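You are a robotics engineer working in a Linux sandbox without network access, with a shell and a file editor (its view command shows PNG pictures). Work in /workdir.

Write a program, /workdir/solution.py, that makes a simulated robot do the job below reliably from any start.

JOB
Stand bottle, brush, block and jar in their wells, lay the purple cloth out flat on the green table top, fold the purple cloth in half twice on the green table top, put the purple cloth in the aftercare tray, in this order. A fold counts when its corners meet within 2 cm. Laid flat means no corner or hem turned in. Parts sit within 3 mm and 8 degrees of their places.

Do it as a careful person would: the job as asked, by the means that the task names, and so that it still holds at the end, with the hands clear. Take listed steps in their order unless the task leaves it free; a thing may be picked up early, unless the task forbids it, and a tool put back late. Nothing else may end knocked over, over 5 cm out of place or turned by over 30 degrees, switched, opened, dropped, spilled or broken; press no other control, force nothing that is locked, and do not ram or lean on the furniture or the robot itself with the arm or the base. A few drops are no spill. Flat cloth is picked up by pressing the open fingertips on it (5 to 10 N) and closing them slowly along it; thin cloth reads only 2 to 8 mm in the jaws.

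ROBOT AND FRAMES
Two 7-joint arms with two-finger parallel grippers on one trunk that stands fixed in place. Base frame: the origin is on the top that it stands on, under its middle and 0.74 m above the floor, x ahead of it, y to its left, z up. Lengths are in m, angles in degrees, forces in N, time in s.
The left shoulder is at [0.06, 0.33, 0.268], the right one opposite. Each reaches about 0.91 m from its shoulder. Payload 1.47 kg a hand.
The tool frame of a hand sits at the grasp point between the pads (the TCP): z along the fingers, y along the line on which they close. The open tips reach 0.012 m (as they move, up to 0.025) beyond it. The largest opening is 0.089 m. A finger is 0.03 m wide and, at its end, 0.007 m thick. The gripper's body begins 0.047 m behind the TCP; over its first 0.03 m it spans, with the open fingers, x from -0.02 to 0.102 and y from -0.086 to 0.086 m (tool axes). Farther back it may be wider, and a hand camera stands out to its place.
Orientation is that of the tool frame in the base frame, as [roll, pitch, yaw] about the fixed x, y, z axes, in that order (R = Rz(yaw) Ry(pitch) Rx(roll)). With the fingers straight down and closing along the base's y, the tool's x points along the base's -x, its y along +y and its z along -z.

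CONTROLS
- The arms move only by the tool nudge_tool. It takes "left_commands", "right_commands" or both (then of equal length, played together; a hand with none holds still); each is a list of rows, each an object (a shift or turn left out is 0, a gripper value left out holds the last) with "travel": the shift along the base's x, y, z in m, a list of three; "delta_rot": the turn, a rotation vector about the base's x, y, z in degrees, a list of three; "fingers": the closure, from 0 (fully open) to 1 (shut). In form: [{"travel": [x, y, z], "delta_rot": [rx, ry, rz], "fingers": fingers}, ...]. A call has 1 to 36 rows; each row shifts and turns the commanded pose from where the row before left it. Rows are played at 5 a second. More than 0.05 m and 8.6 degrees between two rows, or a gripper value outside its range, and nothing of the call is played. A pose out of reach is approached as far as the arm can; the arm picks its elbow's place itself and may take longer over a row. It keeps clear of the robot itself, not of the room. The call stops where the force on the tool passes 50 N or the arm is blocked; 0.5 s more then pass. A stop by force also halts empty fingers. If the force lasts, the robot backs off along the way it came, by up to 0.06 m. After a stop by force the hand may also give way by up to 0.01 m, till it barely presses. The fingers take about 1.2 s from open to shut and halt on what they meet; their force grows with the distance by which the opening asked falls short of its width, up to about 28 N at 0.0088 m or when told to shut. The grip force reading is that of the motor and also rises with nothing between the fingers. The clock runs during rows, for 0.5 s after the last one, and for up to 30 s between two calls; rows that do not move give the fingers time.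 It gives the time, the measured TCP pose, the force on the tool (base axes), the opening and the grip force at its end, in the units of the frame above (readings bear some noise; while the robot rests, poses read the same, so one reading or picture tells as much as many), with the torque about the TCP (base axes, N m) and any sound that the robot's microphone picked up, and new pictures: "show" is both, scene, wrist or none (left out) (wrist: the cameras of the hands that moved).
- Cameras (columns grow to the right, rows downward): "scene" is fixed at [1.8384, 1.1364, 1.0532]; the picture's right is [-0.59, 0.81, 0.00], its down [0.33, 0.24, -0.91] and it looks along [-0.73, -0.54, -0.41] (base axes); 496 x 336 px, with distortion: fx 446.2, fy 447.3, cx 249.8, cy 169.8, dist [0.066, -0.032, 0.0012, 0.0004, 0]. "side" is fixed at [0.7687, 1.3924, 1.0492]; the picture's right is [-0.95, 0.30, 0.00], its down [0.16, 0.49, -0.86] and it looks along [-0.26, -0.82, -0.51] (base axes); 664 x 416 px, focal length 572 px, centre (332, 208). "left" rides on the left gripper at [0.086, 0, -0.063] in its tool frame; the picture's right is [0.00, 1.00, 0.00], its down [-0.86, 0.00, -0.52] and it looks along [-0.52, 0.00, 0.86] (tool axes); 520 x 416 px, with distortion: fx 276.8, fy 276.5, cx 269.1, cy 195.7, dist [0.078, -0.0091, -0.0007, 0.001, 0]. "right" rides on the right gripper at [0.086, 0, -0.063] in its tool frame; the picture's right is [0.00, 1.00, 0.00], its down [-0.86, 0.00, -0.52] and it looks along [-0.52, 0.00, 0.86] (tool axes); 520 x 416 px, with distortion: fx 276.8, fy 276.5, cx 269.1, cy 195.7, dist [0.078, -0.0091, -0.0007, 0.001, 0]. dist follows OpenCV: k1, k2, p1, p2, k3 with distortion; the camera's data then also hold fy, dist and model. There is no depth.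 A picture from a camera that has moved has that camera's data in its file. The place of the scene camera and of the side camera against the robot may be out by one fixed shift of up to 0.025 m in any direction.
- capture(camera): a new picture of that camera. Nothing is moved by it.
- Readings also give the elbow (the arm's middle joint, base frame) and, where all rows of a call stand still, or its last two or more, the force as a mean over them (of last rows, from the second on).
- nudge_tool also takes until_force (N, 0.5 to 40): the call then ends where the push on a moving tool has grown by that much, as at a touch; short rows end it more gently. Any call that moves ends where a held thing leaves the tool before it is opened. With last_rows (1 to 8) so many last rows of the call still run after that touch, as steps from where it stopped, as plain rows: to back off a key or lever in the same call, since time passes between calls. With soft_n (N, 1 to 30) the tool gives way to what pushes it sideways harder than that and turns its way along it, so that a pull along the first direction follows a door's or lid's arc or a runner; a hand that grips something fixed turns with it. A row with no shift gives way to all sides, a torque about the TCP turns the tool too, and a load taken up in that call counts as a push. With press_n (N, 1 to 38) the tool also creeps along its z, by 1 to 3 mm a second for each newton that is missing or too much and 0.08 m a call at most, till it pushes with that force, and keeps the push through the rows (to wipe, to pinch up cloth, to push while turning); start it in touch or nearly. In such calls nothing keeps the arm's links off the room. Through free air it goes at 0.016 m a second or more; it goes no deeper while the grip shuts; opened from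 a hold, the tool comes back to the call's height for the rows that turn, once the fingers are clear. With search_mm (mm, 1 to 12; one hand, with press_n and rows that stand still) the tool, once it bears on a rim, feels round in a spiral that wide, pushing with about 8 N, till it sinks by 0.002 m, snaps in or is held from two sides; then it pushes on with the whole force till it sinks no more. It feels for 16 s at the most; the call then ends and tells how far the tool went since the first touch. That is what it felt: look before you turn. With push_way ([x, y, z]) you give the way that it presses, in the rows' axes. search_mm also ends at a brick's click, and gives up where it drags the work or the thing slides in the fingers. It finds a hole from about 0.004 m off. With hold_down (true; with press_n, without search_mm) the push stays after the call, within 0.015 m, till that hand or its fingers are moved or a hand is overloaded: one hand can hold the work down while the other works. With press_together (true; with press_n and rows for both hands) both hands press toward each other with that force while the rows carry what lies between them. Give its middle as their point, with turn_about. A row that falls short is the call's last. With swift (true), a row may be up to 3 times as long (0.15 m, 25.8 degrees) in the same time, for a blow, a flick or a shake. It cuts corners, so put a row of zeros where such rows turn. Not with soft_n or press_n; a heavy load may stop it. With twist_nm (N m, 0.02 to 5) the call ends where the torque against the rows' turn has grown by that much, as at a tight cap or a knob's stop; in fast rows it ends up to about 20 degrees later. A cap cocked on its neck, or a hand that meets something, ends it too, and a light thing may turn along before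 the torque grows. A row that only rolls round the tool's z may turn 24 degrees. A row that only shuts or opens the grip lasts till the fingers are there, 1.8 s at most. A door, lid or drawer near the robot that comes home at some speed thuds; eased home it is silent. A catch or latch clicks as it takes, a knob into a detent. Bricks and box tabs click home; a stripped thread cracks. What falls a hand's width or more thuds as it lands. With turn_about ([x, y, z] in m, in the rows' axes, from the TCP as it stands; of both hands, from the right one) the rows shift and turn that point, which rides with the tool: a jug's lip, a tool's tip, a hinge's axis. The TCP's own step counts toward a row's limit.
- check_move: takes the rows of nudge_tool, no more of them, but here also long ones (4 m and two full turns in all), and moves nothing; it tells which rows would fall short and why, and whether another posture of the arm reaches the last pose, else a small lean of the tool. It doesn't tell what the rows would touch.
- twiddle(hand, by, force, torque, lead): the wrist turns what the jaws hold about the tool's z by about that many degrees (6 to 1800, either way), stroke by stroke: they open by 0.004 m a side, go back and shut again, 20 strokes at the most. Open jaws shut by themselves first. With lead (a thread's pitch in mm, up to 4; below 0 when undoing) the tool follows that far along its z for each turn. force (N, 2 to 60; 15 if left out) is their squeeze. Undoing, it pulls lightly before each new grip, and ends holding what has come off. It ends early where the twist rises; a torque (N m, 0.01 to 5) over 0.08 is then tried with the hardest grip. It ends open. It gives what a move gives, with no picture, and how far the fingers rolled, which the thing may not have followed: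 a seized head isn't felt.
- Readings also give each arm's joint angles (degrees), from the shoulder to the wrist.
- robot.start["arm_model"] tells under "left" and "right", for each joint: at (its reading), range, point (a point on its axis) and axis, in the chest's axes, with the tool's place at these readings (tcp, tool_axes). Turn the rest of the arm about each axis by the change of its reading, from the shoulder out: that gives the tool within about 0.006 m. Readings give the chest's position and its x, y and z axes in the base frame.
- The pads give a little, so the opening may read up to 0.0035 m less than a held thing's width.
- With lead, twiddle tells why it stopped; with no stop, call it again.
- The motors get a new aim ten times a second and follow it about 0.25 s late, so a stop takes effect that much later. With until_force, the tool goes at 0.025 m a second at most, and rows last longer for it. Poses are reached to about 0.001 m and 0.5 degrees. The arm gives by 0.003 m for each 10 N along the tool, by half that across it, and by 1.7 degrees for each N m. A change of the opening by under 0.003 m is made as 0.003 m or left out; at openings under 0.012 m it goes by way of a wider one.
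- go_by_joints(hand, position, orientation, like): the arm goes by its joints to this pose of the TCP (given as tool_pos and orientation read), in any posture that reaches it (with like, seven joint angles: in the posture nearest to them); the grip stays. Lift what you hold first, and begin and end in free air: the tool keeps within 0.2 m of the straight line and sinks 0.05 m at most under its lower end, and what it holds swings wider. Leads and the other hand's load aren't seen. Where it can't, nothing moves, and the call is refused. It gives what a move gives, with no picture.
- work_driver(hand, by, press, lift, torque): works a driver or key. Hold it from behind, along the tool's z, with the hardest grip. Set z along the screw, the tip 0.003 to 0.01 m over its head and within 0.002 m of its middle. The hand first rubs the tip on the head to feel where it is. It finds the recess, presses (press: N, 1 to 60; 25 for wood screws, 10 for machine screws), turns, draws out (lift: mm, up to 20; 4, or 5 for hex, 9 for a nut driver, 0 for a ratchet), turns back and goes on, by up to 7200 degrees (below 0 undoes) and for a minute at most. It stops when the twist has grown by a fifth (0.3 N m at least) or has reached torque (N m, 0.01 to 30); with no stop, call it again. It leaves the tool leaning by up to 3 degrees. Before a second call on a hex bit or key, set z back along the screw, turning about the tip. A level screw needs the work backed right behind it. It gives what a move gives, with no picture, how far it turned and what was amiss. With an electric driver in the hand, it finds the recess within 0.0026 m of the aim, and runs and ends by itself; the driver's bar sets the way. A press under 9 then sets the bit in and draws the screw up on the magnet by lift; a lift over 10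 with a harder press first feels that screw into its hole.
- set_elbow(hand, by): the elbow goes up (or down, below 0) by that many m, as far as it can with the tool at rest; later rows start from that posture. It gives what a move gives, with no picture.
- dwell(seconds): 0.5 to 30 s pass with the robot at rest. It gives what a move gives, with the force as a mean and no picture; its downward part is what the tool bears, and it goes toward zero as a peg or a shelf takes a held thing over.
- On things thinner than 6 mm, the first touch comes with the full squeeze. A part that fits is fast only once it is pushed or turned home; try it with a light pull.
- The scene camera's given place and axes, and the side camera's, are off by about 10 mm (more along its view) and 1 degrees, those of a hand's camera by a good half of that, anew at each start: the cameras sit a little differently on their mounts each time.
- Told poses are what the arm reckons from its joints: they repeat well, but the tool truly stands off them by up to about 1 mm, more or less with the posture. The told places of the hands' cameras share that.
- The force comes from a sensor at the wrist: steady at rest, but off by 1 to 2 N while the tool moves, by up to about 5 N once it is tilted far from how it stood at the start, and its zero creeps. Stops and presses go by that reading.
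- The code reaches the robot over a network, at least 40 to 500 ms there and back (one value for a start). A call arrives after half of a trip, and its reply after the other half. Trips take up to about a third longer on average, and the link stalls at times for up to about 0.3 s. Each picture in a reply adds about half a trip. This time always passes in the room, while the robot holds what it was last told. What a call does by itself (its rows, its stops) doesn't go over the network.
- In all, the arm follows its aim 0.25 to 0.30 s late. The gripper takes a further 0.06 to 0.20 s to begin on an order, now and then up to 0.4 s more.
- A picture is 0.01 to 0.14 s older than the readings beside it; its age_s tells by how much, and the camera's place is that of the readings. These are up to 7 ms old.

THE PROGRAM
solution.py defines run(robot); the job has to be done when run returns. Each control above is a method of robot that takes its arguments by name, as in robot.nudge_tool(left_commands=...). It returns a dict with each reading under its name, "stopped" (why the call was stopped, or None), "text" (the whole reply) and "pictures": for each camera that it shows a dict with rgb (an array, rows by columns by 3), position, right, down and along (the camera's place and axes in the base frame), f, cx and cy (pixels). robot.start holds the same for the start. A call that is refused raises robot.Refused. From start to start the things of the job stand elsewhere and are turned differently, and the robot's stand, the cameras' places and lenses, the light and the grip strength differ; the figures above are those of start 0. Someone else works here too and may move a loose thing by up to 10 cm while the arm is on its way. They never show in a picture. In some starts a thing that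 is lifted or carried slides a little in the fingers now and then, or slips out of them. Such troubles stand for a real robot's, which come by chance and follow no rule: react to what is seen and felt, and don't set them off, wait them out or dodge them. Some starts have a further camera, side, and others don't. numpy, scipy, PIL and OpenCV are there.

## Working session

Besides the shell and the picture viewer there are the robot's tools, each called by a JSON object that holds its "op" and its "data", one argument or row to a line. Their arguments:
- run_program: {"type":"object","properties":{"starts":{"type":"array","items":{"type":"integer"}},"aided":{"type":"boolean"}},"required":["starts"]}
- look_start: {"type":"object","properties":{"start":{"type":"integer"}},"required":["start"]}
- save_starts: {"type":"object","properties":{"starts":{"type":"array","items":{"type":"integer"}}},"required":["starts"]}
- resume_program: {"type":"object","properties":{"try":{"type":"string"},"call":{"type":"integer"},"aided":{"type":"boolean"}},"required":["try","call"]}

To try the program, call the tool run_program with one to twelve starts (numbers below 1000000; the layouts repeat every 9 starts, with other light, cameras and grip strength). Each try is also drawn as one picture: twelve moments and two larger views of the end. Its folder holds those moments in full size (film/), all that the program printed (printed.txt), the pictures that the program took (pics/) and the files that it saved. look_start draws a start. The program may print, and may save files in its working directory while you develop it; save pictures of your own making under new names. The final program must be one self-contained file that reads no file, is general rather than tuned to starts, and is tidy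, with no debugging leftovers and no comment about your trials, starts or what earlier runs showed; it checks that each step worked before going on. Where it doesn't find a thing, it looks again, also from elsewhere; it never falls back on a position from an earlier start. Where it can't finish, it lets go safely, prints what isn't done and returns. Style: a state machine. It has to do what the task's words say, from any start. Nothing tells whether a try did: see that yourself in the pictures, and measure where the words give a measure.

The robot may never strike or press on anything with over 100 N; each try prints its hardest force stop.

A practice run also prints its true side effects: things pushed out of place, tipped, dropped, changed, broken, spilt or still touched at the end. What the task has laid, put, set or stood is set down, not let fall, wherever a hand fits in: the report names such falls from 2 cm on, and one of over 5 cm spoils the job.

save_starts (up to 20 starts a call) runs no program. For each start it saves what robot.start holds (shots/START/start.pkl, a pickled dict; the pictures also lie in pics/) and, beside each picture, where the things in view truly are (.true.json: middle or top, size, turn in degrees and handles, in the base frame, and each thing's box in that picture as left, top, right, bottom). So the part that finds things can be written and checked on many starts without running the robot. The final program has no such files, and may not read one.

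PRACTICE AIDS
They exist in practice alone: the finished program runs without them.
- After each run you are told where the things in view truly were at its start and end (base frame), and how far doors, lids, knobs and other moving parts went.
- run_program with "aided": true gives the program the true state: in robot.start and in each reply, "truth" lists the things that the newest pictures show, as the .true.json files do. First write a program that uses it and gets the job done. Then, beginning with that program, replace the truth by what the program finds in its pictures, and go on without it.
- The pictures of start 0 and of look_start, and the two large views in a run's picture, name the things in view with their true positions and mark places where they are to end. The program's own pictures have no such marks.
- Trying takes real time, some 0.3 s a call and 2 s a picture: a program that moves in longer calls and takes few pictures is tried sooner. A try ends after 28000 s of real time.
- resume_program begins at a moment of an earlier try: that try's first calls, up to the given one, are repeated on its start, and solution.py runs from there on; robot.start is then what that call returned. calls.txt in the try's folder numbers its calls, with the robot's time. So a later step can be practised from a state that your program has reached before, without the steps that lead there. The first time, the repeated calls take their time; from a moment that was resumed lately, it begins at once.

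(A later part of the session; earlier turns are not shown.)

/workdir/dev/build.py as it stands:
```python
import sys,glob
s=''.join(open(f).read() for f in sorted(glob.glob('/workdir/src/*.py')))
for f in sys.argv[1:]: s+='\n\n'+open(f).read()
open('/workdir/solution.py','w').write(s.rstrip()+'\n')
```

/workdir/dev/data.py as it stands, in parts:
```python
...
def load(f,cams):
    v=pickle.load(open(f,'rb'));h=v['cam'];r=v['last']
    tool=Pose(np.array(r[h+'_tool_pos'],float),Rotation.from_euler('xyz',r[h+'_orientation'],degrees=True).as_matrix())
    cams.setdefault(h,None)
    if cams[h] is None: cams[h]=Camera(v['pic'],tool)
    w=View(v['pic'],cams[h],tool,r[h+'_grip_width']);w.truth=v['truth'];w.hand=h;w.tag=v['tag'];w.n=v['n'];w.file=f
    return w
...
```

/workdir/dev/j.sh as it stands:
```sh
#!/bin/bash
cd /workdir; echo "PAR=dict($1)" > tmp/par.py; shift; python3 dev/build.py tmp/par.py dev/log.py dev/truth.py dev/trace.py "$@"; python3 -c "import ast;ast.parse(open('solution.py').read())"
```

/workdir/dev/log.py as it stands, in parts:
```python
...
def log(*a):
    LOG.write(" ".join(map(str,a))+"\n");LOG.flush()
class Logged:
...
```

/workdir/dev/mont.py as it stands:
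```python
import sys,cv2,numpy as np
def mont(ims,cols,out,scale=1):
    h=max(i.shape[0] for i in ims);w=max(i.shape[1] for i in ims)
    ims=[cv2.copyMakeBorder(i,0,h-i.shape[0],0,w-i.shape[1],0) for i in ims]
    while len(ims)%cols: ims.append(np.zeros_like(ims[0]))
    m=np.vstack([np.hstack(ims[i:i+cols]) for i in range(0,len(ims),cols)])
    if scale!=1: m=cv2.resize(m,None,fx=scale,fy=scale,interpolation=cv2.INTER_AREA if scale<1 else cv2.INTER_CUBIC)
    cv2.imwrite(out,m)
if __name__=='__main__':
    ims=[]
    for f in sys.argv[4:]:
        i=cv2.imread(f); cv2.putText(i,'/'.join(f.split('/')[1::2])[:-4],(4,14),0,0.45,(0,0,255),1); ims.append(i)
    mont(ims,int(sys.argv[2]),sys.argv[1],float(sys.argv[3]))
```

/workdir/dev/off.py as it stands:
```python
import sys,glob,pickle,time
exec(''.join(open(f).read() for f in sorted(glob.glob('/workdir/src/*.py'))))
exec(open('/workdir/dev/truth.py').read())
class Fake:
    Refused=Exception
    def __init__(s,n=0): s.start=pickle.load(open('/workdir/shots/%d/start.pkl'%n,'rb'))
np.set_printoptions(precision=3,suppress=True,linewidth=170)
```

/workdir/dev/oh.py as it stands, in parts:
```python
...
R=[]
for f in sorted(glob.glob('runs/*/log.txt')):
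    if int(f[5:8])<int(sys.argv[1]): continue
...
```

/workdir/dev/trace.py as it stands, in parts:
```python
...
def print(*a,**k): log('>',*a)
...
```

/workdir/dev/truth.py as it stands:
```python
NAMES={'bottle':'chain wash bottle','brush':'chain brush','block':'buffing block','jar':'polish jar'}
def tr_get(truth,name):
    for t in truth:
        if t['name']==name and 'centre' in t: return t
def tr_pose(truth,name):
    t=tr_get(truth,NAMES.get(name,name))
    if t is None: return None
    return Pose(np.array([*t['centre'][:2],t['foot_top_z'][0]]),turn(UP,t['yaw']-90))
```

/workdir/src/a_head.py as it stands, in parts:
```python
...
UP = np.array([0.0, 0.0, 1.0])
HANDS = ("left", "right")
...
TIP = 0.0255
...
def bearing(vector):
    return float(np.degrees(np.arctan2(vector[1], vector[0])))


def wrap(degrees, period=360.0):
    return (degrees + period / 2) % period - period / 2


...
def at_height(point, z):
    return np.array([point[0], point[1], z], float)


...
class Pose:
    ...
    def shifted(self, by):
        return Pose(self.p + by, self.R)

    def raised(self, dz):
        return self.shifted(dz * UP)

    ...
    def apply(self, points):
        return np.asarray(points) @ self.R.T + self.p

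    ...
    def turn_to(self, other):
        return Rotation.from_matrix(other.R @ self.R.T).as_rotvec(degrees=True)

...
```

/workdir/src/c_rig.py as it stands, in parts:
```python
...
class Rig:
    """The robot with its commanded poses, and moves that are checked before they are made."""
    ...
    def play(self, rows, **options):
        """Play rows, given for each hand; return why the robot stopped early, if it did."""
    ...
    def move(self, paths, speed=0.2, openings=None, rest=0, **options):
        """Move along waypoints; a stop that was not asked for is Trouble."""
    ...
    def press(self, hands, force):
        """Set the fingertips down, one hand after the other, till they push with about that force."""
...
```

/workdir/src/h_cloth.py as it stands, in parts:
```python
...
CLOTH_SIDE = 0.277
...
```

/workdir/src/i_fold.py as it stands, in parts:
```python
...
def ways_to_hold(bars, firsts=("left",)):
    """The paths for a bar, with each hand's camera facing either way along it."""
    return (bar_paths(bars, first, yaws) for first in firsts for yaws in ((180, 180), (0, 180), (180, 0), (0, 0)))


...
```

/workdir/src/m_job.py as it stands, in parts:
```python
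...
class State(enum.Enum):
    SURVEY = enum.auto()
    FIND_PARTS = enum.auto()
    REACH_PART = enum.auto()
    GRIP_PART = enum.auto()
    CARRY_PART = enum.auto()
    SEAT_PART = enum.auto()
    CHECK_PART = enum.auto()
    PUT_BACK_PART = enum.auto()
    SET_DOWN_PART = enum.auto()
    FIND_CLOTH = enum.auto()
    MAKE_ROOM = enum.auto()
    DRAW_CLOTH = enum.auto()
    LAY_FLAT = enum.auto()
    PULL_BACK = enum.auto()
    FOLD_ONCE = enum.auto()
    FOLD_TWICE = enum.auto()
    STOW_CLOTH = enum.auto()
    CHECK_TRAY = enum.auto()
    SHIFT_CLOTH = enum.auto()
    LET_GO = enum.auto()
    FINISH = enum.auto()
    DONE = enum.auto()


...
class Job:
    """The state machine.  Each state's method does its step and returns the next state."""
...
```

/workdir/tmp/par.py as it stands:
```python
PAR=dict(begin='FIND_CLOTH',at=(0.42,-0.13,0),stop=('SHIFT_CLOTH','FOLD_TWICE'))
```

```bash
cd /workdir && grep -E "STATE|TRUE cloth|^> cloth|pair" runs/091_start99/log.txt | cut -c1-230; sed -n '/STATE PULL_BACK/,/STATE FIND/p' runs/091_start99/log.txt | cut -c1-250
```

```text
STATE FIND_CLOTH 324.3 n 0
> cloth [[0.3185, -0.265], [0.5531, -0.2772], [0.5526, -0.0111], [0.3365, 0.0039]] [0.2349 0.2661 0.2166 0.2695] 0.807
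> TRUE cloth [[317, -267, 1], [555, -286, -39], [559, -11, -56], [346, -2, 23]] dist [242, 357, 267, 276, 358, 227] {'lies_open': 0.85}
STATE PULL_BACK 326.2 n 2
> pair 0.02206289042440465
STATE FIND_CLOTH 352.8 n 14
> cloth [[0.232, -0.2576], [0.5029, -0.2771], [0.518, -0.0014], [0.2482, 0.0137]] [0.2716 0.2761 0.2703 0.2718] 0.979
> TRUE cloth [[231, -261, 1], [506, -279, 2], [521, -2, 1], [249, 9, 16]] dist [276, 389, 271, 277, 386, 273] {'lies_open': 1.0}
STATE FOLD_ONCE 369.0 n 29
> pair 0.023215043142547933
STATE FIND_CLOTH 413.5 n 46
> cloth [[0.2579, -0.1479], [0.5314, -0.1484], [0.5386, -0.0088], [0.2583, -0.0132]] [0.2736 0.1397 0.2803 0.1347] 0.5
> TRUE cloth [[256, -150, 1], [533, -150, 3], [533, -148, 1], [273, -134, 1]] dist [277, 277, 23, 3, 260, 260] {'lies_open': 0.52}
STATE SHIFT_CLOTH 424.9 n 54
STATE PULL_BACK 326.2 n 2
> pair 0.02206289042440465
  #3 330s go_by  r p[0.6625, -0.1709, 0.2563] F[0.3, -0.3, -0.5] w0.0888 q[36, 9, -26, 120, -68, 4, -44]  
  #4 331s go_by  r p[0.5431, -0.1319, 0.1585] F[0.3, 0.2, 0.0] w0.0888 q[64, 20, -61, 123, -107, -29, -76]  
  #5 333s go_by  r p[0.356, -0.2286, 0.1789] F[0.6, 0.0, -0.3] w0.0888 q[96, 32, -98, 126, -144, -64, -108]  
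  #6 334s nudge  r p[0.3558, -0.2283, 0.1802] F[0.6, -0.4, 0.0] w0.0456 q[95, 32, -98, 126, -144, -64, -107]  
  #7 338s nudge  l p[0.3697, -0.0364, 0.1796] F[0.4, 0.3, -0.7] w0.0031 q[24, 6, 26, 119, -3, 56, -42]  
  #8 340s nudge  l p[0.3698, -0.037, 0.0301] F[0.3, 0.2, -0.5] w0.0031 q[28, 23, 22, 126, -15, 34, -34] r p[0.3561, -0.2283, 0.0301] F[0.1, -0.1, 0.0] w0.0029 q[73, 36, -69, 135, -127, -44, -121]  
  #9 343s nudge  l p[0.3433, -0.0038, 0.0297] F[0.1, 0.2, -0.6] w0.0031 q[26, 17, 23, 135, -13, 30, -35] r p[0.3256, -0.2569, 0.0303] F[0.7, -0.2, -0.2] w0.0029 q[74, 30, -73, 143, -130, -38, -125]  
  #10 344s nudge {'until_force': 3.5} l p[0.3439, -0.0037, 0.0263] F[0.5, 0.3, 0.2] w0.0031 q[26, 17, 23, 135, -13, 30, -34] STOP stopped in row 4 (left hand): the force on the tool changed by as much as was asked 
  #11 346s nudge {'until_force': 3.5} r p[0.326, -0.257, 0.0265] F[0.4, -0.1, 1.4] w0.0029 q[73, 30, -72, 143, -130, -38, -126] STOP stopped in row 4 (right hand): the force on the tool changed by as much as was asked 
  #12 347s nudge {'press_n': 5, 'push_way': [0, 0, -1]} l p[0.3448, -0.0047, 0.0259] F[-0.4, 0.8, 5.8] w0.0029 q[26, 17, 23, 135, -13, 30, -34] r p[0.3261, -0.257, 0.0263] F[-0.2, -0.4, 4.1] w0.0029 q[73, 30, -71, 143, -130, -38, -126]  
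  #13 351s nudge {'press_n': 5, 'push_way': [0, 0, -1]} l p[0.2566, 0.0024, 0.026] F[1.8, 0.1, 5.6] w0.0031 q[30, 9, 28, 147, -10, 25, -27] r p[0.2384, -0.2505, 0.0263] F[1.6, -0.3, 4.2] w0.0029 q[102, 19, -92, 159, -138, -29, -114]  
  #14 353s nudge  l p[0.2539, 0.0038, 0.0733] F[0.4, 0.0, -0.4] w0.0031 q[29, -1, 30, 147, 1, 34, -36] r p[0.2374, -0.2506, 0.075] F[0.5, -0.3, -0.1] w0.0029 q[122, 27, -114, 157, -142, -41, -111]  
STATE FIND_CLOTH 352.8 n 14
```

```bash
cd /workdir && cat > dev/curl.py <<'E'
# curl.py FIRST_RUN : own corners after draw, after lay, after pull back, spread after fold 1
import glob,re,ast,sys,numpy as np
for f in sorted(glob.glob('runs/*/log.txt')):
    if int(f[5:8])<int(sys.argv[1]): continue
    prev=None;S={}
    for l in open(f):
        if l.startswith('STATE') and l.split()[1] not in('FIND_CLOTH','LET_GO'): prev=l.split()[1]
        if l.startswith('> TRUE cloth') and ' dist' in l:
            S.setdefault(prev,np.array(ast.literal_eval(l[13:l.index(' dist')])))
    if all(k in S for k in('LAY_FLAT','PULL_BACK','FOLD_ONCE')):
        D=S.get('DRAW_CLOTH');F=S['FOLD_ONCE'];d=np.sort(np.linalg.norm(F[:,None]-F,axis=-1)[np.triu_indices(4,1)])[:2].round().astype(int)
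        L=S['LAY_FLAT']
        if max(L[:,2].max(),S['PULL_BACK'][:,2].max())>int(sys.argv[2]) or d[1]>14:
            print(f[5:-8],'L%d'%(int(f.split('start')[1][:-8])%9),'draw',D is not None and [D[0].tolist(),D[3].tolist()],'lay',L[:,2].tolist(),'pull',S['PULL_BACK'][:,2].tolist(),'fold',d)
E
python3 dev/curl.py 70 4; ls runs | awk -F_ '$1>=70' | wc -l
```

```text
071_start37 L1 draw [[404, -166, 1], [351, -164, 1]] lay [1, -30, 4, 8] pull [1, 1, 4, 4] fold [30 40]
071_start42 L6 draw [[378, -126, 1], [387, -156, 1]] lay [1, 1, -31, 8] pull [1, 1, 1, 7] fold [3 4]
071_start44 L8 draw [[427, -123, 1], [314, -228, 1]] lay [2, -52, -51, 9] pull [3, 2, 1, 8] fold [7 9]
078_start57 L3 draw [[389, -163, 1], [339, -160, 1]] lay [1, -69, -71, 5] pull [1, 2, 1, 4] fold [5 7]
078_start58 L4 draw [[423, -182, 1], [307, -152, 1]] lay [1, -68, -69, 5] pull [1, 1, 1, 4] fold [8 9]
078_start60 L6 draw [[381, -165, 1], [333, -224, 3]] lay [5, -64, -67, 2] pull [3, 1, 3, 2] fold [ 5 15]
078_start61 L7 draw [[422, -206, 1], [341, -194, 1]] lay [2, -70, -67, 4] pull [1, 2, 1, 4] fold [18 36]
078_start62 L8 draw [[429, -174, 1], [359, -225, 1]] lay [5, -69, -67, 3] pull [4, 1, 1, 2] fold [6 8]
078_start64 L1 draw [[478, -182, 3], [331, -171, 1]] lay [5, -67, -82, 1] pull [4, 1, 1, 1] fold [8 9]
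085_start81 L0 draw [[440, -185, 4], [339, -156, 1]] lay [1, -52, -69, 5] pull [1, 1, 1, 5] fold [2 4]
085_start82 L1 draw [[384, -181, 1], [342, -164, 1]] lay [6, -64, -68, 4] pull [3, 1, 1, 4] fold [2 7]
090_start100 L1 draw [[385, -181, 1], [325, -151, 1]] lay [6, -56, -67, 4] pull [3, 1, 1, 4] fold [4 6]
090_start93 L3 draw [[388, -160, 1], [341, -163, 1]] lay [3, -81, -74, 5] pull [3, 1, 1, 4] fold [2 6]
090_start97 L7 draw [[425, -180, 1], [325, -241, 1]] lay [2, -66, -66, 21] pull [2, 1, 1, 10] fold [ 4 23]
090_start98 L8 draw [[461, -161, 1], [364, -227, 1]] lay [6, -66, -69, 2] pull [5, 2, 1, 2] fold [2 9]
090_start99 L0 draw [[486, -179, 1], [311, -217, 1]] lay [1, -39, -56, 23] pull [1, 2, 1, 13] fold [ 4 23]
90
```

```bash
cd /workdir && cat > tmp/x.py <<'E'
_carry=Rig.carry
def carry(self,paths,speed=0.1,**o):
    if o.get('swift') and 'sweep' in PAR:
        self.robot.capture(camera='scene')
        speed=PAR['sweep'];o={'swift':True} if speed>0.25 else {}
    return _carry(self,paths,speed,**o)
Rig.carry=carry
E
dev/j.sh "begin='FIND_CLOTH',at=(0.36,-0.13,0),stop=('PULL_BACK',),film=('LAY_FLAT',),filmz=0.5,sweep=0.1" tmp/x.py; cat dev/data.py | head -40; cat dev/fm.py
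```

```text
exec(open('/workdir/dev/off.py').read())
sys.path.insert(0,'/workdir/dev')
from mont import mont
def load(f,cams):
    v=pickle.load(open(f,'rb'));h=v['cam'];r=v['last']
    tool=Pose(np.array(r[h+'_tool_pos'],float),Rotation.from_euler('xyz',r[h+'_orientation'],degrees=True).as_matrix())
    cams.setdefault(h,None)
    if cams[h] is None: cams[h]=Camera(v['pic'],tool)
    w=View(v['pic'],cams[h],tool,r[h+'_grip_width']);w.truth=v['truth'];w.hand=h;w.tag=v['tag'];w.n=v['n'];w.file=f
    return w
def views_of(run,cams=None,skip=0,only=None):
    cams={} if cams is None else cams
    F=[f for f in sorted(glob.glob('/workdir/runs/%s/v*.pkl'%run)) if f.endswith(('left.pkl','right.pkl'))][skip:]
    return [load(f,cams) for f in F if only is None or int(f.split('/v')[-1].split('_')[0]) in only]
def labim(v):
    C={TABLE:(0,110,0),PALE:(230,230,230),DARK:(70,70,70),PURPLE:(200,0,160),PINK:(180,130,255),WOOD:(30,100,170),GOLD:(0,230,255),TEAL:(200,200,0),BLUE:(255,80,0),HIDDEN:(0,0,0)}
    im=np.zeros(v.rgb.shape,np.uint8)
    for k,c in C.items(): im[v.labels==k]=c
    return im
def bgr(v): return np.ascontiguousarray(v.rgb[...,::-1])
def draw(v,thing,pose,im=None,col=(0,0,255),S=1):
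    if im is None: im=cv2.resize(bgr(v),None,fx=S,fy=S,interpolation=cv2.INTER_CUBIC)
    for pts,px,n,c in thing.outline(v,pose):
        for p in px: cv2.circle(im,tuple(((p+0.5)*S-0.5).round().astype(int)),0 if S<3 else 1,col,-1)
    return im
def perr(pose,truth,per=360): return np.r_[(pose.p-truth.p)[:2]*1000,wrap(bearing(pose.R[:,0])-bearing(truth.R[:,0]),per)].round(1)
def calibrated(run,only=None,hand='right'):
    cams={}
    V=views_of(run,cams,only=only and set(only)|set(range(0,14)))
    S=[v for v in V if v.hand==hand and v.tag=='SURVEY'][:2]
    thing=Tray if hand=='right' else WoodenTray
    pose,m=thing.search(S);fit=fit_outline(S,thing,pose,reaches=(24,16,10,6,4,3,2),calibrate=True)
    return {v.n:v for v in V},fit
def draw_borne(v,thing,pose,im,S=2,reach=3):
    for pts,px,n,c in thing.outline(v,pose):
        off,st=find_edges(v,px,n,reach,c)
        for p,o,s in zip(px,off,st):
            col=(0,200,0) if abs(o)<1.2 and s>0.025 else (0,0,255) if s>0.025 else (255,0,0)
            cv2.circle(im,tuple(((p+0.5)*S-0.5).round().astype(int)),1,col,-1)
    return im
# fm.py RUN TAG [crop] : montage of the captures of one state, a row for each hand
import sys,glob,pickle,cv2,numpy as np
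run,tag=sys.argv[1:3];lo,hi=(int(x) for x in (sys.argv[3] if len(sys.argv)>3 else '0-999').split('-'))
rows={}
for f in sorted(glob.glob('/workdir/runs/%s/v*.pkl'%run)):
    d=pickle.load(open(f,'rb'))
    if d['tag']==tag and lo<=d['n']<=hi:
        im=np.ascontiguousarray(np.asarray(d['pic']['rgb'])[90:400,60:470,::-1]);im=cv2.resize(im,None,fx=0.8,fy=0.8,interpolation=cv2.INTER_AREA)
        cv2.putText(im,'%s #%d'%(d['cam'],d['n']),(3,14),0,0.5,(0,255,255),1);rows.setdefault(d['cam'],[]).append(im)
ims=[]
for r in rows.values(): ims+=r+[r[0]*0]*(-len(r)%4)
cv2.imwrite('/workdir/tmp/m.png',np.vstack([np.hstack(ims[i:i+4]) for i in range(0,len(ims),4)]))
```

{"op": "resume_program", "data": {
  "try": "090_start97",
  "call": 109,
  "aided": true
}}

```text
start 97: the program ran to its end; ended at 289 s after 44 calls; force stops 0; side effects: none; picture: runs/092_start97/film.png
truly, at the start (base frame, m): aftercare tray middle [0.372, -0.402, 0.014], turned 93.0 degrees; chain wash bottle middle [0.273, -0.257, 0.04], turned 66.0 degrees; chain brush middle [0.23, -0.166, 0.038], turned 57.0 degrees; buffing block middle [0.356, -0.131, 0.03], turned 54.0 degrees; polish jar middle [0.493, -0.118, 0.021], turned 116.0 degrees; purple cloth middle [0.341, 0.233, 0.011], its own corners [[0.443, 0.186, 0.003], [0.467, 0.328, 0.003], [0.196, 0.299, 0.001], [0.204, 0.145, 0.007]], 61% lying open; green table top top [0.185, -0.072, 0.0], turned -90.0 degrees; aftercare tray top [0.404, -0.4, 0.004], turned -87.0 degrees; wooden tray middle [0.262, 0.129, 0.009], turned 84.0 degrees
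truly, at the end (base frame, m): aftercare tray middle [0.372, -0.402, 0.014], turned 93.0 degrees; chain wash bottle middle [0.283, -0.475, 0.044], turned 66.0 degrees; chain brush middle [0.281, -0.432, 0.042], turned 12.0 degrees; buffing block middle [0.279, -0.395, 0.034], turned 92.0 degrees; polish jar middle [0.278, -0.346, 0.025], turned 116.0 degrees; purple cloth middle [0.469, -0.139, -0.008], its own corners [[0.341, -0.279, 0.002], [0.547, -0.278, -0.066], [0.557, -0.004, -0.065], [0.344, -0.01, 0.02]], 78% lying open; green table top top [0.185, -0.072, 0.0], turned -90.0 degrees; aftercare tray top [0.404, -0.401, 0.004], turned -87.0 degrees; wooden tray middle [0.262, 0.129, 0.009], turned 84.0 degrees; battery pack middle [0.27, 0.468, 0.025], turned 90.0 degrees; red lead middle [0.385, 0.538, 0.003]; yellow lead middle [0.465, 0.538, 0.003]; lens stand middle [0.269, 0.57, 0.055], turned 90.0 degrees
```

```bash
cd /workdir && grep -E "corners|capture" runs/092_start97/log.txt | cut -c1-150 | tail -32; python3 - <<'E'
import glob,pickle,cv2,numpy as np
ims=[]
for f in sorted(glob.glob('runs/092_start97/v*_left.pkl')):
    d=pickle.load(open(f,'rb'))
    if d['tag']=='LAY_FLAT':
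        im=np.ascontiguousarray(np.asarray(d['pic']['rgb'])[...,::-1]);cv2.putText(im,'#%d'%d['n'],(3,14),0,0.5,(0,255,255),1);ims.append(im)
print(len(ims));ims=ims[-6:-2]
cv2.imwrite('tmp/m.png',np.vstack([np.hstack(ims[:2]),np.hstack(ims[2:])]))
E
```

```text
  corners [[425, -180, 1], [450, 0, 3], [182, -82, 1], [325, -241, 1]]
  #10 capture left LAY_FLAT
  #11 capture right LAY_FLAT
  corners [[425, -180, 1], [450, 0, 3], [182, -82, 1], [325, -241, 1]]
  #13 capture left LAY_FLAT
  corners [[425, -180, 1], [450, 0, 3], [183, -82, 1], [325, -241, 1]]
  #15 capture right LAY_FLAT
  corners [[425, -180, 1], [450, 0, 1], [183, -82, 1], [325, -241, 1]]
  #17 capture left LAY_FLAT
  #18 capture right LAY_FLAT
  corners [[425, -180, 1], [451, 1, 1], [183, -83, 0], [325, -241, 1]]
  #20 capture left LAY_FLAT
  #21 capture right LAY_FLAT
  corners [[428, -179, 1], [460, -28, 1], [192, -112, 1], [325, -241, 1]]
  #23 capture left LAY_FLAT
  #24 capture right LAY_FLAT
  corners [[428, -178, 1], [459, -28, 1], [191, -110, 1], [325, -241, 1]]
  #26 capture left LAY_FLAT
  #27 capture right LAY_FLAT
  corners [[219, -274, 19], [218, -281, 234], [214, -6, 234], [198, -13, 26]]
  #28 capture scene LAY_FLAT
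  #30 capture left LAY_FLAT
  #31 capture right LAY_FLAT
  corners [[337, -279, 2], [574, -281, 0], [571, -6, -2], [341, -9, 20]]
  #33 capture left LAY_FLAT
  #34 capture right LAY_FLAT
  corners [[341, -279, 2], [551, -278, -66], [563, -4, -64], [344, -10, 20]]
  #36 capture left LAY_FLAT
  #37 capture right LAY_FLAT
  corners [[341, -279, 2], [547, -278, -66], [557, -4, -65], [344, -10, 20]]
  #40 capture right FIND_CLOTH
  #42 capture right FIND_CLOTH
10
```

View /workdir/tmp/m.png

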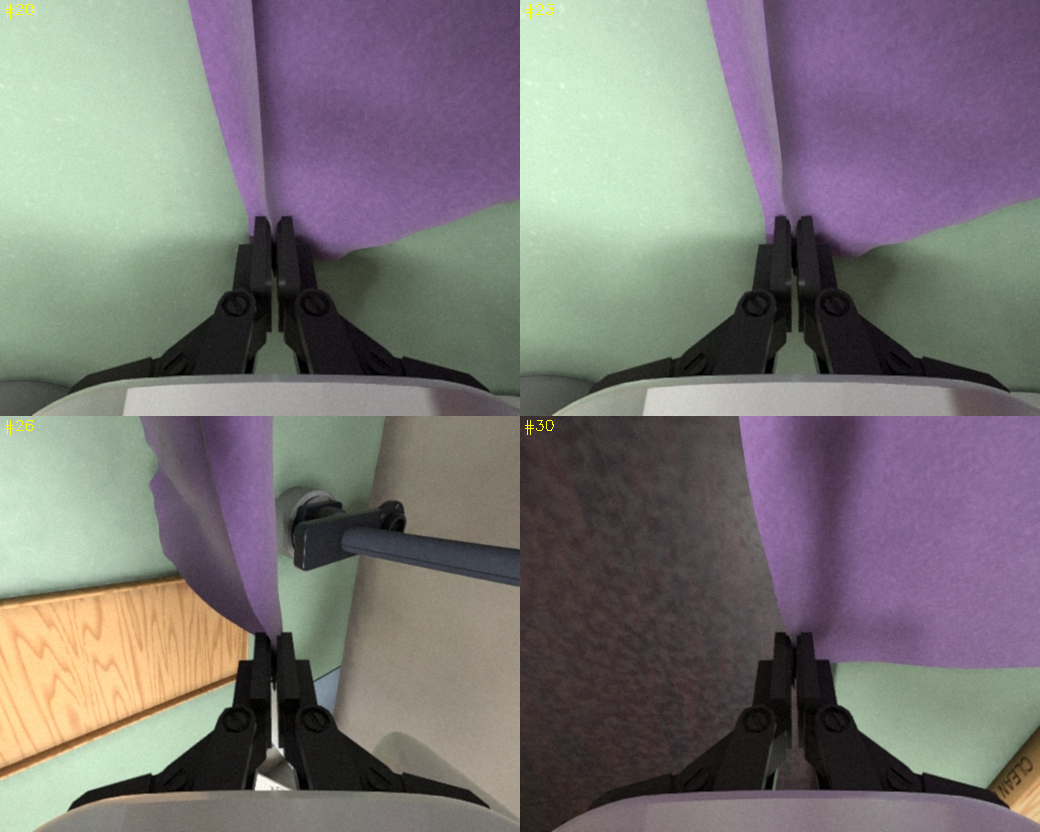

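```bash
cd /workdir && cat > tmp/x.py <<'E'
def corners(robot,tag):
    robot.capture(camera='scene')
    c=tr_get(robot.truth,'purple cloth');C=np.array(c['own_corners'])
    log('> C',tag,robot.last['time_s'],(C*1000).round().astype(int).tolist())
_pb=Job.pull_back
def pull_back(self):
    r=_pb(self);rig=self.rig
    corners(rig.robot,'after pull')
    rig.robot.dwell(seconds=15);corners(rig.robot,'free 15 s')
    for force,secs in PAR['V']:
        a=rig.aim['left'];low=Pose(at_height(a.p,TIP+0.004),a.R)
        rig.move({'left':[low.shifted((0.028,-0.03,0.03)),low.shifted((0.028,-0.03,0)),low.shifted((-0.002,0.002,0))]},0.05,rest=1)
        rig.press(['left'],force)
        rig.play({'left':[{}]*(5*secs)},press_n=force,push_way=[0,0,-1])
        corners(rig.robot,'  down')
        rig.move({'left':[rig.aim['left'].raised(0.05)]},0.08,rest=2);rig.move({'left':[a]},0.08,rest=2)
        corners(rig.robot,'pressed %s N %s s'%(force,secs))
    return State.DONE
Job.pull_back=pull_back
E
dev/j.sh "begin='FIND_CLOTH',at=(0.42,-0.13,0),V=[(5,1),(5,7),(5,21),(15,1),(25,7)]" tmp/x.py
```

```text
(no output)
```

{"op": "resume_program", "data": {
  "try": "090_start99",
  "call": 128,
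  "aided": true
}}

```text
start 99: the program ran to its end; ended at 466 s after 61 calls; force stops 0; side effects: none; picture: runs/093_start99/film.png
truly, at the start (base frame, m): aftercare tray middle [0.339, -0.394, 0.014], turned 86.0 degrees; chain wash bottle middle [0.187, -0.213, 0.04], turned 103.0 degrees; chain brush middle [0.267, -0.153, 0.038], turned 98.0 degrees; buffing block middle [0.357, -0.254, 0.03], turned 100.0 degrees; polish jar middle [0.466, -0.194, 0.021], turned 91.0 degrees; purple cloth middle [0.341, 0.231, 0.013], its own corners [[0.457, 0.168, 0.001], [0.467, 0.327, 0.003], [0.196, 0.3, 0.001], [0.206, 0.143, 0.007]], 62% lying open; green table top top [0.185, -0.073, 0.0], turned -90.0 degrees; aftercare tray top [0.371, -0.396, 0.004], turned -94.0 degrees; wooden tray middle [0.228, 0.145, 0.009], turned 85.0 degrees
truly, at the end (base frame, m): aftercare tray middle [0.338, -0.395, 0.014], turned 85.0 degrees; chain wash bottle middle [0.24, -0.454, 0.044], turned 102.0 degrees; chain brush middle [0.244, -0.412, 0.042], turned 78.0 degrees; buffing block middle [0.248, -0.374, 0.034], turned 85.0 degrees; polish jar middle [0.251, -0.327, 0.025], turned 91.0 degrees; purple cloth middle [0.378, -0.129, 0.001], its own corners [[0.23, -0.261, 0.001], [0.506, -0.278, 0.001], [0.521, 0.0, 0.001], [0.249, 0.01, 0.015]], 100% lying open; green table top top [0.185, -0.073, 0.0], turned -90.0 degrees; aftercare tray top [0.37, -0.398, 0.004], turned -95.0 degrees; wooden tray middle [0.228, 0.145, 0.009], turned 85.0 degrees
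```

```bash
cd /workdir && grep -E "^> C|Trace|Error" runs/093_start99/log.txt | cut -c1-150
```

```text
> C after pull 352.8 [[230, -261, 1], [506, -278, 1], [521, 0, 1], [250, 10, 16]]
> C free 15 s 368.8 [[230, -261, 1], [506, -278, 1], [521, 0, 1], [250, 10, 16]]
> C   down 377.4 [[230, -261, 1], [506, -278, 1], [521, 0, 1], [245, 11, 1]]
> C pressed 5 N 1 s 381.3 [[230, -261, 1], [506, -278, 1], [521, 0, 1], [249, 10, 16]]
> C   down 396.0 [[230, -261, 1], [506, -278, 1], [521, 0, 1], [245, 12, 1]]
> C pressed 5 N 7 s 399.9 [[230, -261, 1], [506, -278, 1], [521, 0, 1], [250, 10, 16]]
> C   down 430.0 [[230, -261, 1], [506, -278, 1], [521, 0, 1], [245, 11, 0]]
> C pressed 5 N 21 s 433.9 [[230, -261, 1], [506, -278, 1], [521, 0, 1], [249, 10, 16]]
> C   down 442.7 [[230, -261, 1], [506, -278, 1], [521, 0, 1], [247, 10, 0]]
> C pressed 15 N 1 s 446.8 [[230, -261, 1], [506, -278, 1], [521, 0, 1], [249, 10, 15]]
> C   down 461.8 [[230, -261, 1], [506, -278, 1], [521, 0, 1], [247, 8, 0]]
> C pressed 25 N 7 s 465.7 [[230, -261, 1], [506, -278, 1], [521, 0, 1], [249, 10, 15]]
```

```bash
cd /workdir && sed -n '140,175p' runs/091_start99/calls.txt | cut -c1-110; sed -n '/STATE FOLD_ONCE/,/STATE FIND/p' runs/091_start99/log.txt | cut -c1-200
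```

```text
140 344.4 s nudge_tool
141 345.8 s nudge_tool
142 347.1 s nudge_tool
143 350.8 s nudge_tool
144 352.8 s nudge_tool
145 356.6 s nudge_tool
146 359.8 s nudge_tool
147 360.0 s capture
148 361.3 s nudge_tool
149 361.5 s capture
150 362.8 s nudge_tool
151 363.2 s capture
152 364.5 s nudge_tool
153 364.7 s capture
154 366.0 s nudge_tool
155 366.2 s capture
156 367.5 s nudge_tool
157 367.7 s capture
158 369.0 s nudge_tool
159 369.2 s capture
160 371.2 s go_by_joints
161 372.6 s go_by_joints
162 374.4 s go_by_joints
163 376.2 s go_by_joints
164 378.2 s go_by_joints
165 379.9 s nudge_tool
166 383.4 s nudge_tool
167 385.6 s nudge_tool
168 387.3 s nudge_tool
169 389.1 s nudge_tool
170 390.4 s nudge_tool
171 399.8 s nudge_tool
172 401.3 s nudge_tool
173 405.6 s nudge_tool
174 409.7 s nudge_tool
175 411.3 s nudge_tool
STATE FOLD_ONCE 369.0 n 29
> pair 0.023215043142547933
  #30 371s go_by  r p[0.3807, -0.0025, 0.3309] F[0.0, -0.2, -0.4] w0.0888 q[119, 31, -101, 98, -141, -63, -113]  
  #31 373s go_by  r p[0.4382, 0.0798, 0.3543] F[0.0, 0.4, -0.3] w0.0888 q[115, 29, -97, 101, -118, -46, -95]  
  #32 374s go_by  r p[0.5914, 0.0655, 0.4283] F[0.3, 0.8, -1.5] w0.0888 q[108, 24, -89, 108, -72, -11, -60]  
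  #33 376s go_by  r p[0.6474, -0.1058, 0.3388] F[0.0, 0.0, -0.5] w0.0888 q[100, 20, -81, 113, -28, 23, -22]  
  #34 378s go_by  r p[0.4993, -0.1378, 0.1751] F[0.3, 0.2, -0.2] w0.0888 q[91, 15, -70, 119, 16, 57, 15]  
  #35 380s nudge  r p[0.4999, -0.1373, 0.1755] F[0.3, 0.3, -0.2] w0.0355 q[90, 14, -70, 119, 17, 57, 14]  
  #36 383s nudge  l p[0.2515, -0.1239, 0.1755] F[0.4, -0.3, -0.9] w0.0365 q[20, 11, 49, 117, -10, 56, 72]  
  #37 386s nudge  l p[0.2514, -0.1236, 0.0378] F[0.3, 0.0, -0.5] w0.0365 q[28, 28, 40, 122, -29, 39, 85] r p[0.4997, -0.1374, 0.0379] F[0.4, 0.3, 0.0] w0.0355 q[73, 31, -51, 124, 38, 41, 0]  
  #38 387s nudge {'until_force': 4.8999999999999995} l p[0.2508, -0.1237, 0.026] F[0.4, 0.1, 0.4] w0.0365 q[29, 30, 38, 122, -30, 38, 86] STOP stopped in row 5 (left hand): the force on the tool chang
  #39 389s nudge {'until_force': 4.8999999999999995} r p[0.4996, -0.1371, 0.0264] F[0.4, 0.3, 1.0] w0.0355 q[72, 32, -49, 124, 39, 40, -1] STOP stopped in row 5 (right hand): the force on the tool cha
  #40 390s nudge {'press_n': 7, 'push_way': [0, 0, -1]} l p[0.2516, -0.1253, 0.0256] F[-0.3, 1.8, 8.9] w0.0367 q[30, 30, 38, 122, -30, 38, 86] r p[0.5007, -0.1371, 0.0259] F[-0.1, 0.0, 6.5] w0.0360 q[
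  #41 400s nudge {'press_n': 7, 'push_way': [0, 0, -1]} l p[0.2518, -0.1251, 0.0261] F[-0.1, 0.7, 8.2] w0.0048 q[30, 30, 38, 122, -30, 37, 86] r p[0.5012, -0.1379, 0.0262] F[-0.4, 0.0, 7.6] w0.0031 q[
  #42 401s nudge  l p[0.251, -0.1235, 0.0271] F[0.4, 0.1, -1.0] w0.0024 q[29, 29, 38, 122, -30, 37, 85] r p[0.4999, -0.138, 0.0282] F[0.6, 0.1, 0.0] w0.0031 q[71, 32, -48, 124, 39, 40, 0]  
> pinched [0.0024, 0.0031]
  #43 406s nudge  l p[0.2683, -0.2361, 0.1699] F[0.3, 0.2, -0.9] w0.0024 q[30, 28, 45, 102, -21, 48, 82] r p[0.5172, -0.2356, 0.1694] F[0.5, 0.3, -0.3] w0.0031 q[85, 17, -73, 120, 5, 57, 10]  
  #44 410s nudge  l p[0.2686, -0.0154, 0.0285] F[0.3, -0.5, -0.3] w0.0024 q[-11, 20, 59, 158, -7, -7, 51] r p[0.5174, -0.0148, 0.0277] F[0.4, 0.3, -0.3] w0.0029 q[76, 55, -46, 88, 19, 67, 29]  
  #45 411s nudge  l p[0.2689, -0.0021, 0.029] F[0.1, -1.4, 1.5] w0.0295 q[-17, 19, 63, 160, -9, -7, 51] r p[0.5174, -0.0019, 0.029] F[1.5, -0.7, 1.7] w0.0305 q[76, 56, -46, 85, 19, 68, 30]  
  #46 414s nudge  l p[0.2685, 0.0186, 0.0785] F[0.3, -0.5, -0.6] w0.0295 q[-63, 21, 104, 164, -17, 6, 57] r p[0.5174, 0.0183, 0.0781] F[0.5, 0.0, -0.2] w0.0300 q[76, 54, -48, 79, 18, 76, 30]  
STATE FIND_CLOTH 413.5 n 46
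```

```bash
cd /workdir && cat > dev/sw1.py <<'E'
def corners(robot,tag):
    robot.capture(camera='scene')
    c=tr_get(robot.truth,'purple cloth');C=np.array(c['own_corners']);D=np.linalg.norm(C[:,None]-C,axis=-1)
    log('> C',tag,(C*1000).round().astype(int).tolist(),(np.sort(D[np.triu_indices(4,1)])[:2]*1000).round().astype(int).tolist())
OLD=[(-0.215, 0.145, 12), (-0.21, 0.128, 18), (-0.15, 0.106, 24), (-0.075, 0.062, 25),(-0.012, 0.016, 25), (0, 0.005, 25)]
B1=[(-0.215,0.145,12),(-0.215,0.136,20),(-0.135,0.112,24),(-0.07,0.064,25),(-0.032,0.032,25),(-0.012,0.016,25),(-0.004,0.009,25),(0,0.005,25)]
B2=[(-0.215,0.145,12),(-0.215,0.136,20),(-0.16,0.118,24),(-0.105,0.086,25),(-0.06,0.053,25),(-0.03,0.03,25),(-0.012,0.016,25),(-0.004,0.009,25),(0,0.005,25)]
S1=[(-0.215,0.145,12),(-0.215,0.13,18),(-0.12,0.106,24),(-0.065,0.062,25),(-0.012, 0.016, 25), (0, 0.005, 25)]
def run(robot):
    try:
        robot=Logged(robot);rig=Rig(robot)
        L,R=(rig.aim[h].apply(TIP*UP) for h in HANDS);mid=(L+R)/2;span=np.linalg.norm(R-L)
        first='left' if L[0]<R[0] else 'right'
        crease=np.array([0.544-0.012-CLOTH_SIDE/2,mid[1]+0.105,0]);aim0=dict(rig.aim)
        def paths(bars):
            return min(ways_to_hold(bars,(first,)),key=lambda p:sum(np.linalg.norm(aim0[h].turn_to(p[h][0])) for h in HANDS))
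        start=wrap(bearing(R-L),180)
        for name,prof,speed in PAR['V']:
            prof=globals()[prof] if isinstance(prof,str) else prof
            p=paths([(at_height(mid,0.15),start,0,span)]+[(crease+(0,y,z),0,r,span) for y,z,r in prof])
            rig.move({h:p[h][:3] for h in HANDS},0.1,rest=2)
            corners(robot,'   hang')
            rig.move({h:p[h][3:] for h in HANDS},speed,rest=2,**({'swift':True} if speed>0.25 else {}))
            corners(robot,name)
            p=paths([(crease+(0,-0.03,0.05),0,15,span),(crease+(0,-0.08,0.13),0,5,span)])
            rig.move({h:p[h] for h in HANDS},0.1,rest=2)
    except Exception: log(traceback.format_exc())
def rows(self,paths,speed,_rows=Rig.rows):
    if speed<1: return _rows(self,paths,speed)
    return {h:[{'travel':(b.p-a.p).tolist(),'delta_rot':a.turn_to(b).tolist()} for a,b in zip([self.aim[h]]+p,p)] for h,p in paths.items()}
Rig.rows=rows
E
dev/j.sh "V=[('B1','B1',1),('B2','B2',1),('S1','S1',0.1),('OLD','OLD',0.1),('B1','B1',1),('B2','B2',1)]" dev/sw1.py
```

```text
(no output)
```

{"op": "resume_program", "data": {
  "try": "091_start99",
  "call": 172,
  "aided": true
}}

```text
start 99: the program ran to its end; ended at 463 s after 32 calls; force stops 0; side effects: ck cloth is still touched; picture: runs/094_start99/film.png
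truly, at the start (base frame, m): aftercare tray middle [0.339, -0.394, 0.014], turned 86.0 degrees; chain wash bottle middle [0.187, -0.213, 0.04], turned 103.0 degrees; chain brush middle [0.267, -0.153, 0.038], turned 98.0 degrees; buffing block middle [0.357, -0.254, 0.03], turned 100.0 degrees; polish jar middle [0.466, -0.194, 0.021], turned 91.0 degrees; purple cloth middle [0.341, 0.231, 0.013], its own corners [[0.457, 0.168, 0.001], [0.467, 0.327, 0.003], [0.196, 0.3, 0.001], [0.206, 0.143, 0.007]], 62% lying open; green table top top [0.185, -0.073, 0.0], turned -90.0 degrees; aftercare tray top [0.371, -0.396, 0.004], turned -94.0 degrees; wooden tray middle [0.228, 0.145, 0.009], turned 85.0 degrees
truly, at the end (base frame, m): aftercare tray middle [0.338, -0.395, 0.014], turned 85.0 degrees; chain wash bottle middle [0.24, -0.454, 0.044], turned 102.0 degrees; chain brush middle [0.244, -0.412, 0.042], turned 78.0 degrees; buffing block middle [0.248, -0.374, 0.034], turned 85.0 degrees; polish jar middle [0.251, -0.327, 0.025], turned 91.0 degrees; purple cloth middle [0.398, -0.108, 0.075], its own corners [[0.259, -0.104, 0.01], [0.532, -0.115, 0.01], [0.534, -0.112, 0.007], [0.264, -0.096, 0.01]], 10% lying open; green table top top [0.185, -0.073, 0.0], turned -90.0 degrees; aftercare tray top [0.37, -0.398, 0.004], turned -95.0 degrees; wooden tray middle [0.228, 0.145, 0.009], turned 85.0 degrees
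```

```bash
cd /workdir && grep -E "^> C|Trace|Error|Troub" runs/094_start99/log.txt | cut -c1-150
```

```text
> C    hang [[256, -241, 16], [530, -240, 13], [533, -239, 9], [264, -224, 15]] [5, 19]
> C B1 [[256, -148, 3], [532, -151, 4], [534, -150, 1], [258, -147, 1]] [3, 4]
> C    hang [[257, -241, 16], [529, -244, 13], [533, -243, 9], [264, -226, 15]] [6, 17]
> C B2 [[256, -148, 3], [532, -150, 4], [534, -150, 1], [257, -146, 1]] [3, 4]
> C    hang [[257, -244, 10], [530, -244, 8], [533, -242, 4], [263, -229, 9]] [5, 16]
> C S1 [[257, -147, 3], [532, -150, 4], [535, -150, 1], [258, -147, 1]] [2, 4]
> C    hang [[258, -238, 8], [531, -239, 7], [534, -238, 3], [264, -226, 7]] [5, 13]
> C OLD [[256, -147, 3], [532, -151, 3], [534, -149, 1], [258, -146, 1]] [3, 3]
> C    hang [[259, -243, 17], [531, -244, 16], [534, -243, 12], [264, -230, 16]] [5, 14]
> C B1 [[257, -148, 3], [534, -150, 3], [535, -149, 1], [259, -146, 1]] [2, 3]
> C    hang [[260, -240, 18], [533, -247, 18], [535, -246, 13], [264, -228, 16]] [5, 13]
> C B2 [[257, -147, 3], [534, -150, 4], [535, -149, 1], [259, -146, 1]] [3, 3]
```

```bash
cd /workdir && dev/j.sh "V=[('OLD','OLD',0.1),('B2','B2',1),('B1','B1',1),('B1','B1',1),('OLD','OLD',0.1)]" dev/sw1.py
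```

```text
(no output)
```

{"op": "resume_program", "data": {
  "try": "091_start99",
  "call": 172,
  "aided": true
}}

```text
start 99: the program ran to its end; ended at 454 s after 27 calls; force stops 0; side effects: ck cloth is still touched; picture: runs/095_start99/film.png
truly, at the start (base frame, m): aftercare tray middle [0.339, -0.394, 0.014], turned 86.0 degrees; chain wash bottle middle [0.187, -0.213, 0.04], turned 103.0 degrees; chain brush middle [0.267, -0.153, 0.038], turned 98.0 degrees; buffing block middle [0.357, -0.254, 0.03], turned 100.0 degrees; polish jar middle [0.466, -0.194, 0.021], turned 91.0 degrees; purple cloth middle [0.341, 0.231, 0.013], its own corners [[0.457, 0.168, 0.001], [0.467, 0.327, 0.003], [0.196, 0.3, 0.001], [0.206, 0.143, 0.007]], 62% lying open; green table top top [0.185, -0.073, 0.0], turned -90.0 degrees; aftercare tray top [0.371, -0.396, 0.004], turned -94.0 degrees; wooden tray middle [0.228, 0.145, 0.009], turned 85.0 degrees
truly, at the end (base frame, m): aftercare tray middle [0.338, -0.395, 0.014], turned 85.0 degrees; chain wash bottle middle [0.24, -0.454, 0.044], turned 102.0 degrees; chain brush middle [0.244, -0.412, 0.042], turned 78.0 degrees; buffing block middle [0.248, -0.374, 0.034], turned 85.0 degrees; polish jar middle [0.251, -0.327, 0.025], turned 91.0 degrees; purple cloth middle [0.398, -0.108, 0.074], its own corners [[0.259, -0.101, 0.011], [0.532, -0.114, 0.009], [0.534, -0.113, 0.007], [0.265, -0.093, 0.011]], 10% lying open; green table top top [0.185, -0.073, 0.0], turned -90.0 degrees; aftercare tray top [0.37, -0.398, 0.004], turned -95.0 degrees; wooden tray middle [0.228, 0.145, 0.009], turned 85.0 degrees
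```

```bash
cd /workdir && grep -E "^> C|Trace|Error|Troub" runs/095_start99/log.txt | cut -c1-150
```

```text
> C    hang [[256, -237, 8], [529, -239, 4], [532, -237, 1], [264, -230, 6]] [5, 11]
> C OLD [[255, -148, 3], [532, -150, 3], [534, -148, 1], [258, -147, 1]] [3, 4]
> C    hang [[257, -240, 17], [529, -244, 13], [533, -243, 10], [264, -225, 15]] [5, 17]
> C B2 [[256, -147, 3], [532, -151, 4], [534, -150, 1], [257, -147, 1]] [2, 4]
> C    hang [[258, -237, 17], [530, -245, 15], [534, -244, 11], [263, -228, 15]] [6, 10]
> C B1 [[256, -148, 3], [533, -151, 3], [535, -149, 1], [258, -147, 1]] [3, 3]
> C    hang [[258, -240, 17], [530, -245, 15], [534, -244, 11], [263, -230, 15]] [6, 11]
> C B1 [[257, -147, 3], [533, -150, 4], [535, -149, 1], [258, -146, 1]] [2, 4]
> C    hang [[258, -235, 9], [532, -240, 7], [534, -239, 3], [264, -224, 8]] [5, 13]
> C OLD [[257, -147, 3], [533, -150, 3], [535, -149, 1], [259, -146, 1]] [3, 3]
```

```bash
cd /workdir && python3 - <<'E'
s=open('dev/sw1.py').read()
s=s.replace("""            rig.move({h:p[h][:3] for h in HANDS},0.1,rest=2)
            corners(robot,'   hang')
            rig.move({h:p[h][3:] for h in HANDS},speed""","""            k=2 if name=='CTRL' else 3
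            rig.move({h:p[h][:k] for h in HANDS},0.1,rest=2)
            if k==3: corners(robot,'   hang')
            rig.move({h:p[h][k:] for h in HANDS},speed""")
open('dev/sw1.py','w').write(s)
E
dev/j.sh "V=[('CTRL','OLD',0.1),('OLD','OLD',0.1),('S1','S1',0.1),('B2','B2',1),('B1','B1',1),('B1','B1',1),('CTRL','OLD',0.1)]" dev/sw1.py
```

```text
(no output)
```

{"op": "resume_program", "data": {
  "try": "091_start99",
  "call": 172,
  "aided": true
}}

```text
start 99: the program ran to its end; ended at 476 s after 35 calls; force stops 0; side effects: ck cloth is still touched; picture: runs/096_start99/film.png
truly, at the start (base frame, m): aftercare tray middle [0.339, -0.394, 0.014], turned 86.0 degrees; chain wash bottle middle [0.187, -0.213, 0.04], turned 103.0 degrees; chain brush middle [0.267, -0.153, 0.038], turned 98.0 degrees; buffing block middle [0.357, -0.254, 0.03], turned 100.0 degrees; polish jar middle [0.466, -0.194, 0.021], turned 91.0 degrees; purple cloth middle [0.341, 0.231, 0.013], its own corners [[0.457, 0.168, 0.001], [0.467, 0.327, 0.003], [0.196, 0.3, 0.001], [0.206, 0.143, 0.007]], 62% lying open; green table top top [0.185, -0.073, 0.0], turned -90.0 degrees; aftercare tray top [0.371, -0.396, 0.004], turned -94.0 degrees; wooden tray middle [0.228, 0.145, 0.009], turned 85.0 degrees
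truly, at the end (base frame, m): aftercare tray middle [0.338, -0.395, 0.014], turned 85.0 degrees; chain wash bottle middle [0.24, -0.454, 0.044], turned 102.0 degrees; chain brush middle [0.244, -0.412, 0.042], turned 78.0 degrees; buffing block middle [0.248, -0.374, 0.034], turned 85.0 degrees; polish jar middle [0.251, -0.327, 0.025], turned 91.0 degrees; purple cloth middle [0.399, -0.107, 0.075], its own corners [[0.259, -0.105, 0.011], [0.532, -0.115, 0.011], [0.535, -0.11, 0.008], [0.278, -0.095, 0.021]], 9% lying open; green table top top [0.185, -0.073, 0.0], turned -90.0 degrees; aftercare tray top [0.37, -0.398, 0.004], turned -95.0 degrees; wooden tray middle [0.228, 0.145, 0.009], turned 85.0 degrees
```

```bash
cd /workdir && grep -E "^> C|Trace|Error|Troub" runs/096_start99/log.txt | cut -c1-150
```

```text
> C CTRL [[256, -149, 1], [532, -151, 3], [533, -148, 1], [273, -133, 1]] [4, 23]
> C    hang [[256, -237, 8], [530, -241, 5], [533, -240, 2], [275, -230, 17]] [4, 22]
> C OLD [[256, -148, 1], [532, -151, 3], [534, -148, 1], [273, -133, 1]] [4, 23]
> C    hang [[257, -240, 10], [530, -245, 8], [534, -243, 4], [278, -228, 19]] [6, 26]
> C S1 [[257, -147, 1], [532, -150, 4], [534, -149, 1], [273, -133, 1]] [4, 21]
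> C    hang [[257, -239, 18], [530, -243, 16], [534, -242, 11], [276, -229, 26]] [6, 23]
> C B2 [[257, -148, 1], [532, -150, 4], [534, -149, 1], [272, -132, 1]] [4, 22]
> C    hang [[258, -242, 17], [531, -244, 16], [534, -243, 12], [276, -232, 26]] [5, 22]
> C B1 [[258, -149, 1], [533, -150, 3], [535, -149, 1], [273, -133, 1]] [3, 22]
> C    hang [[259, -241, 17], [532, -246, 17], [535, -245, 13], [278, -229, 26]] [5, 24]
> C B1 [[258, -149, 1], [534, -150, 3], [535, -149, 1], [273, -133, 1]] [2, 22]
> C CTRL [[258, -149, 1], [534, -150, 3], [535, -149, 1], [274, -133, 1]] [2, 23]
```

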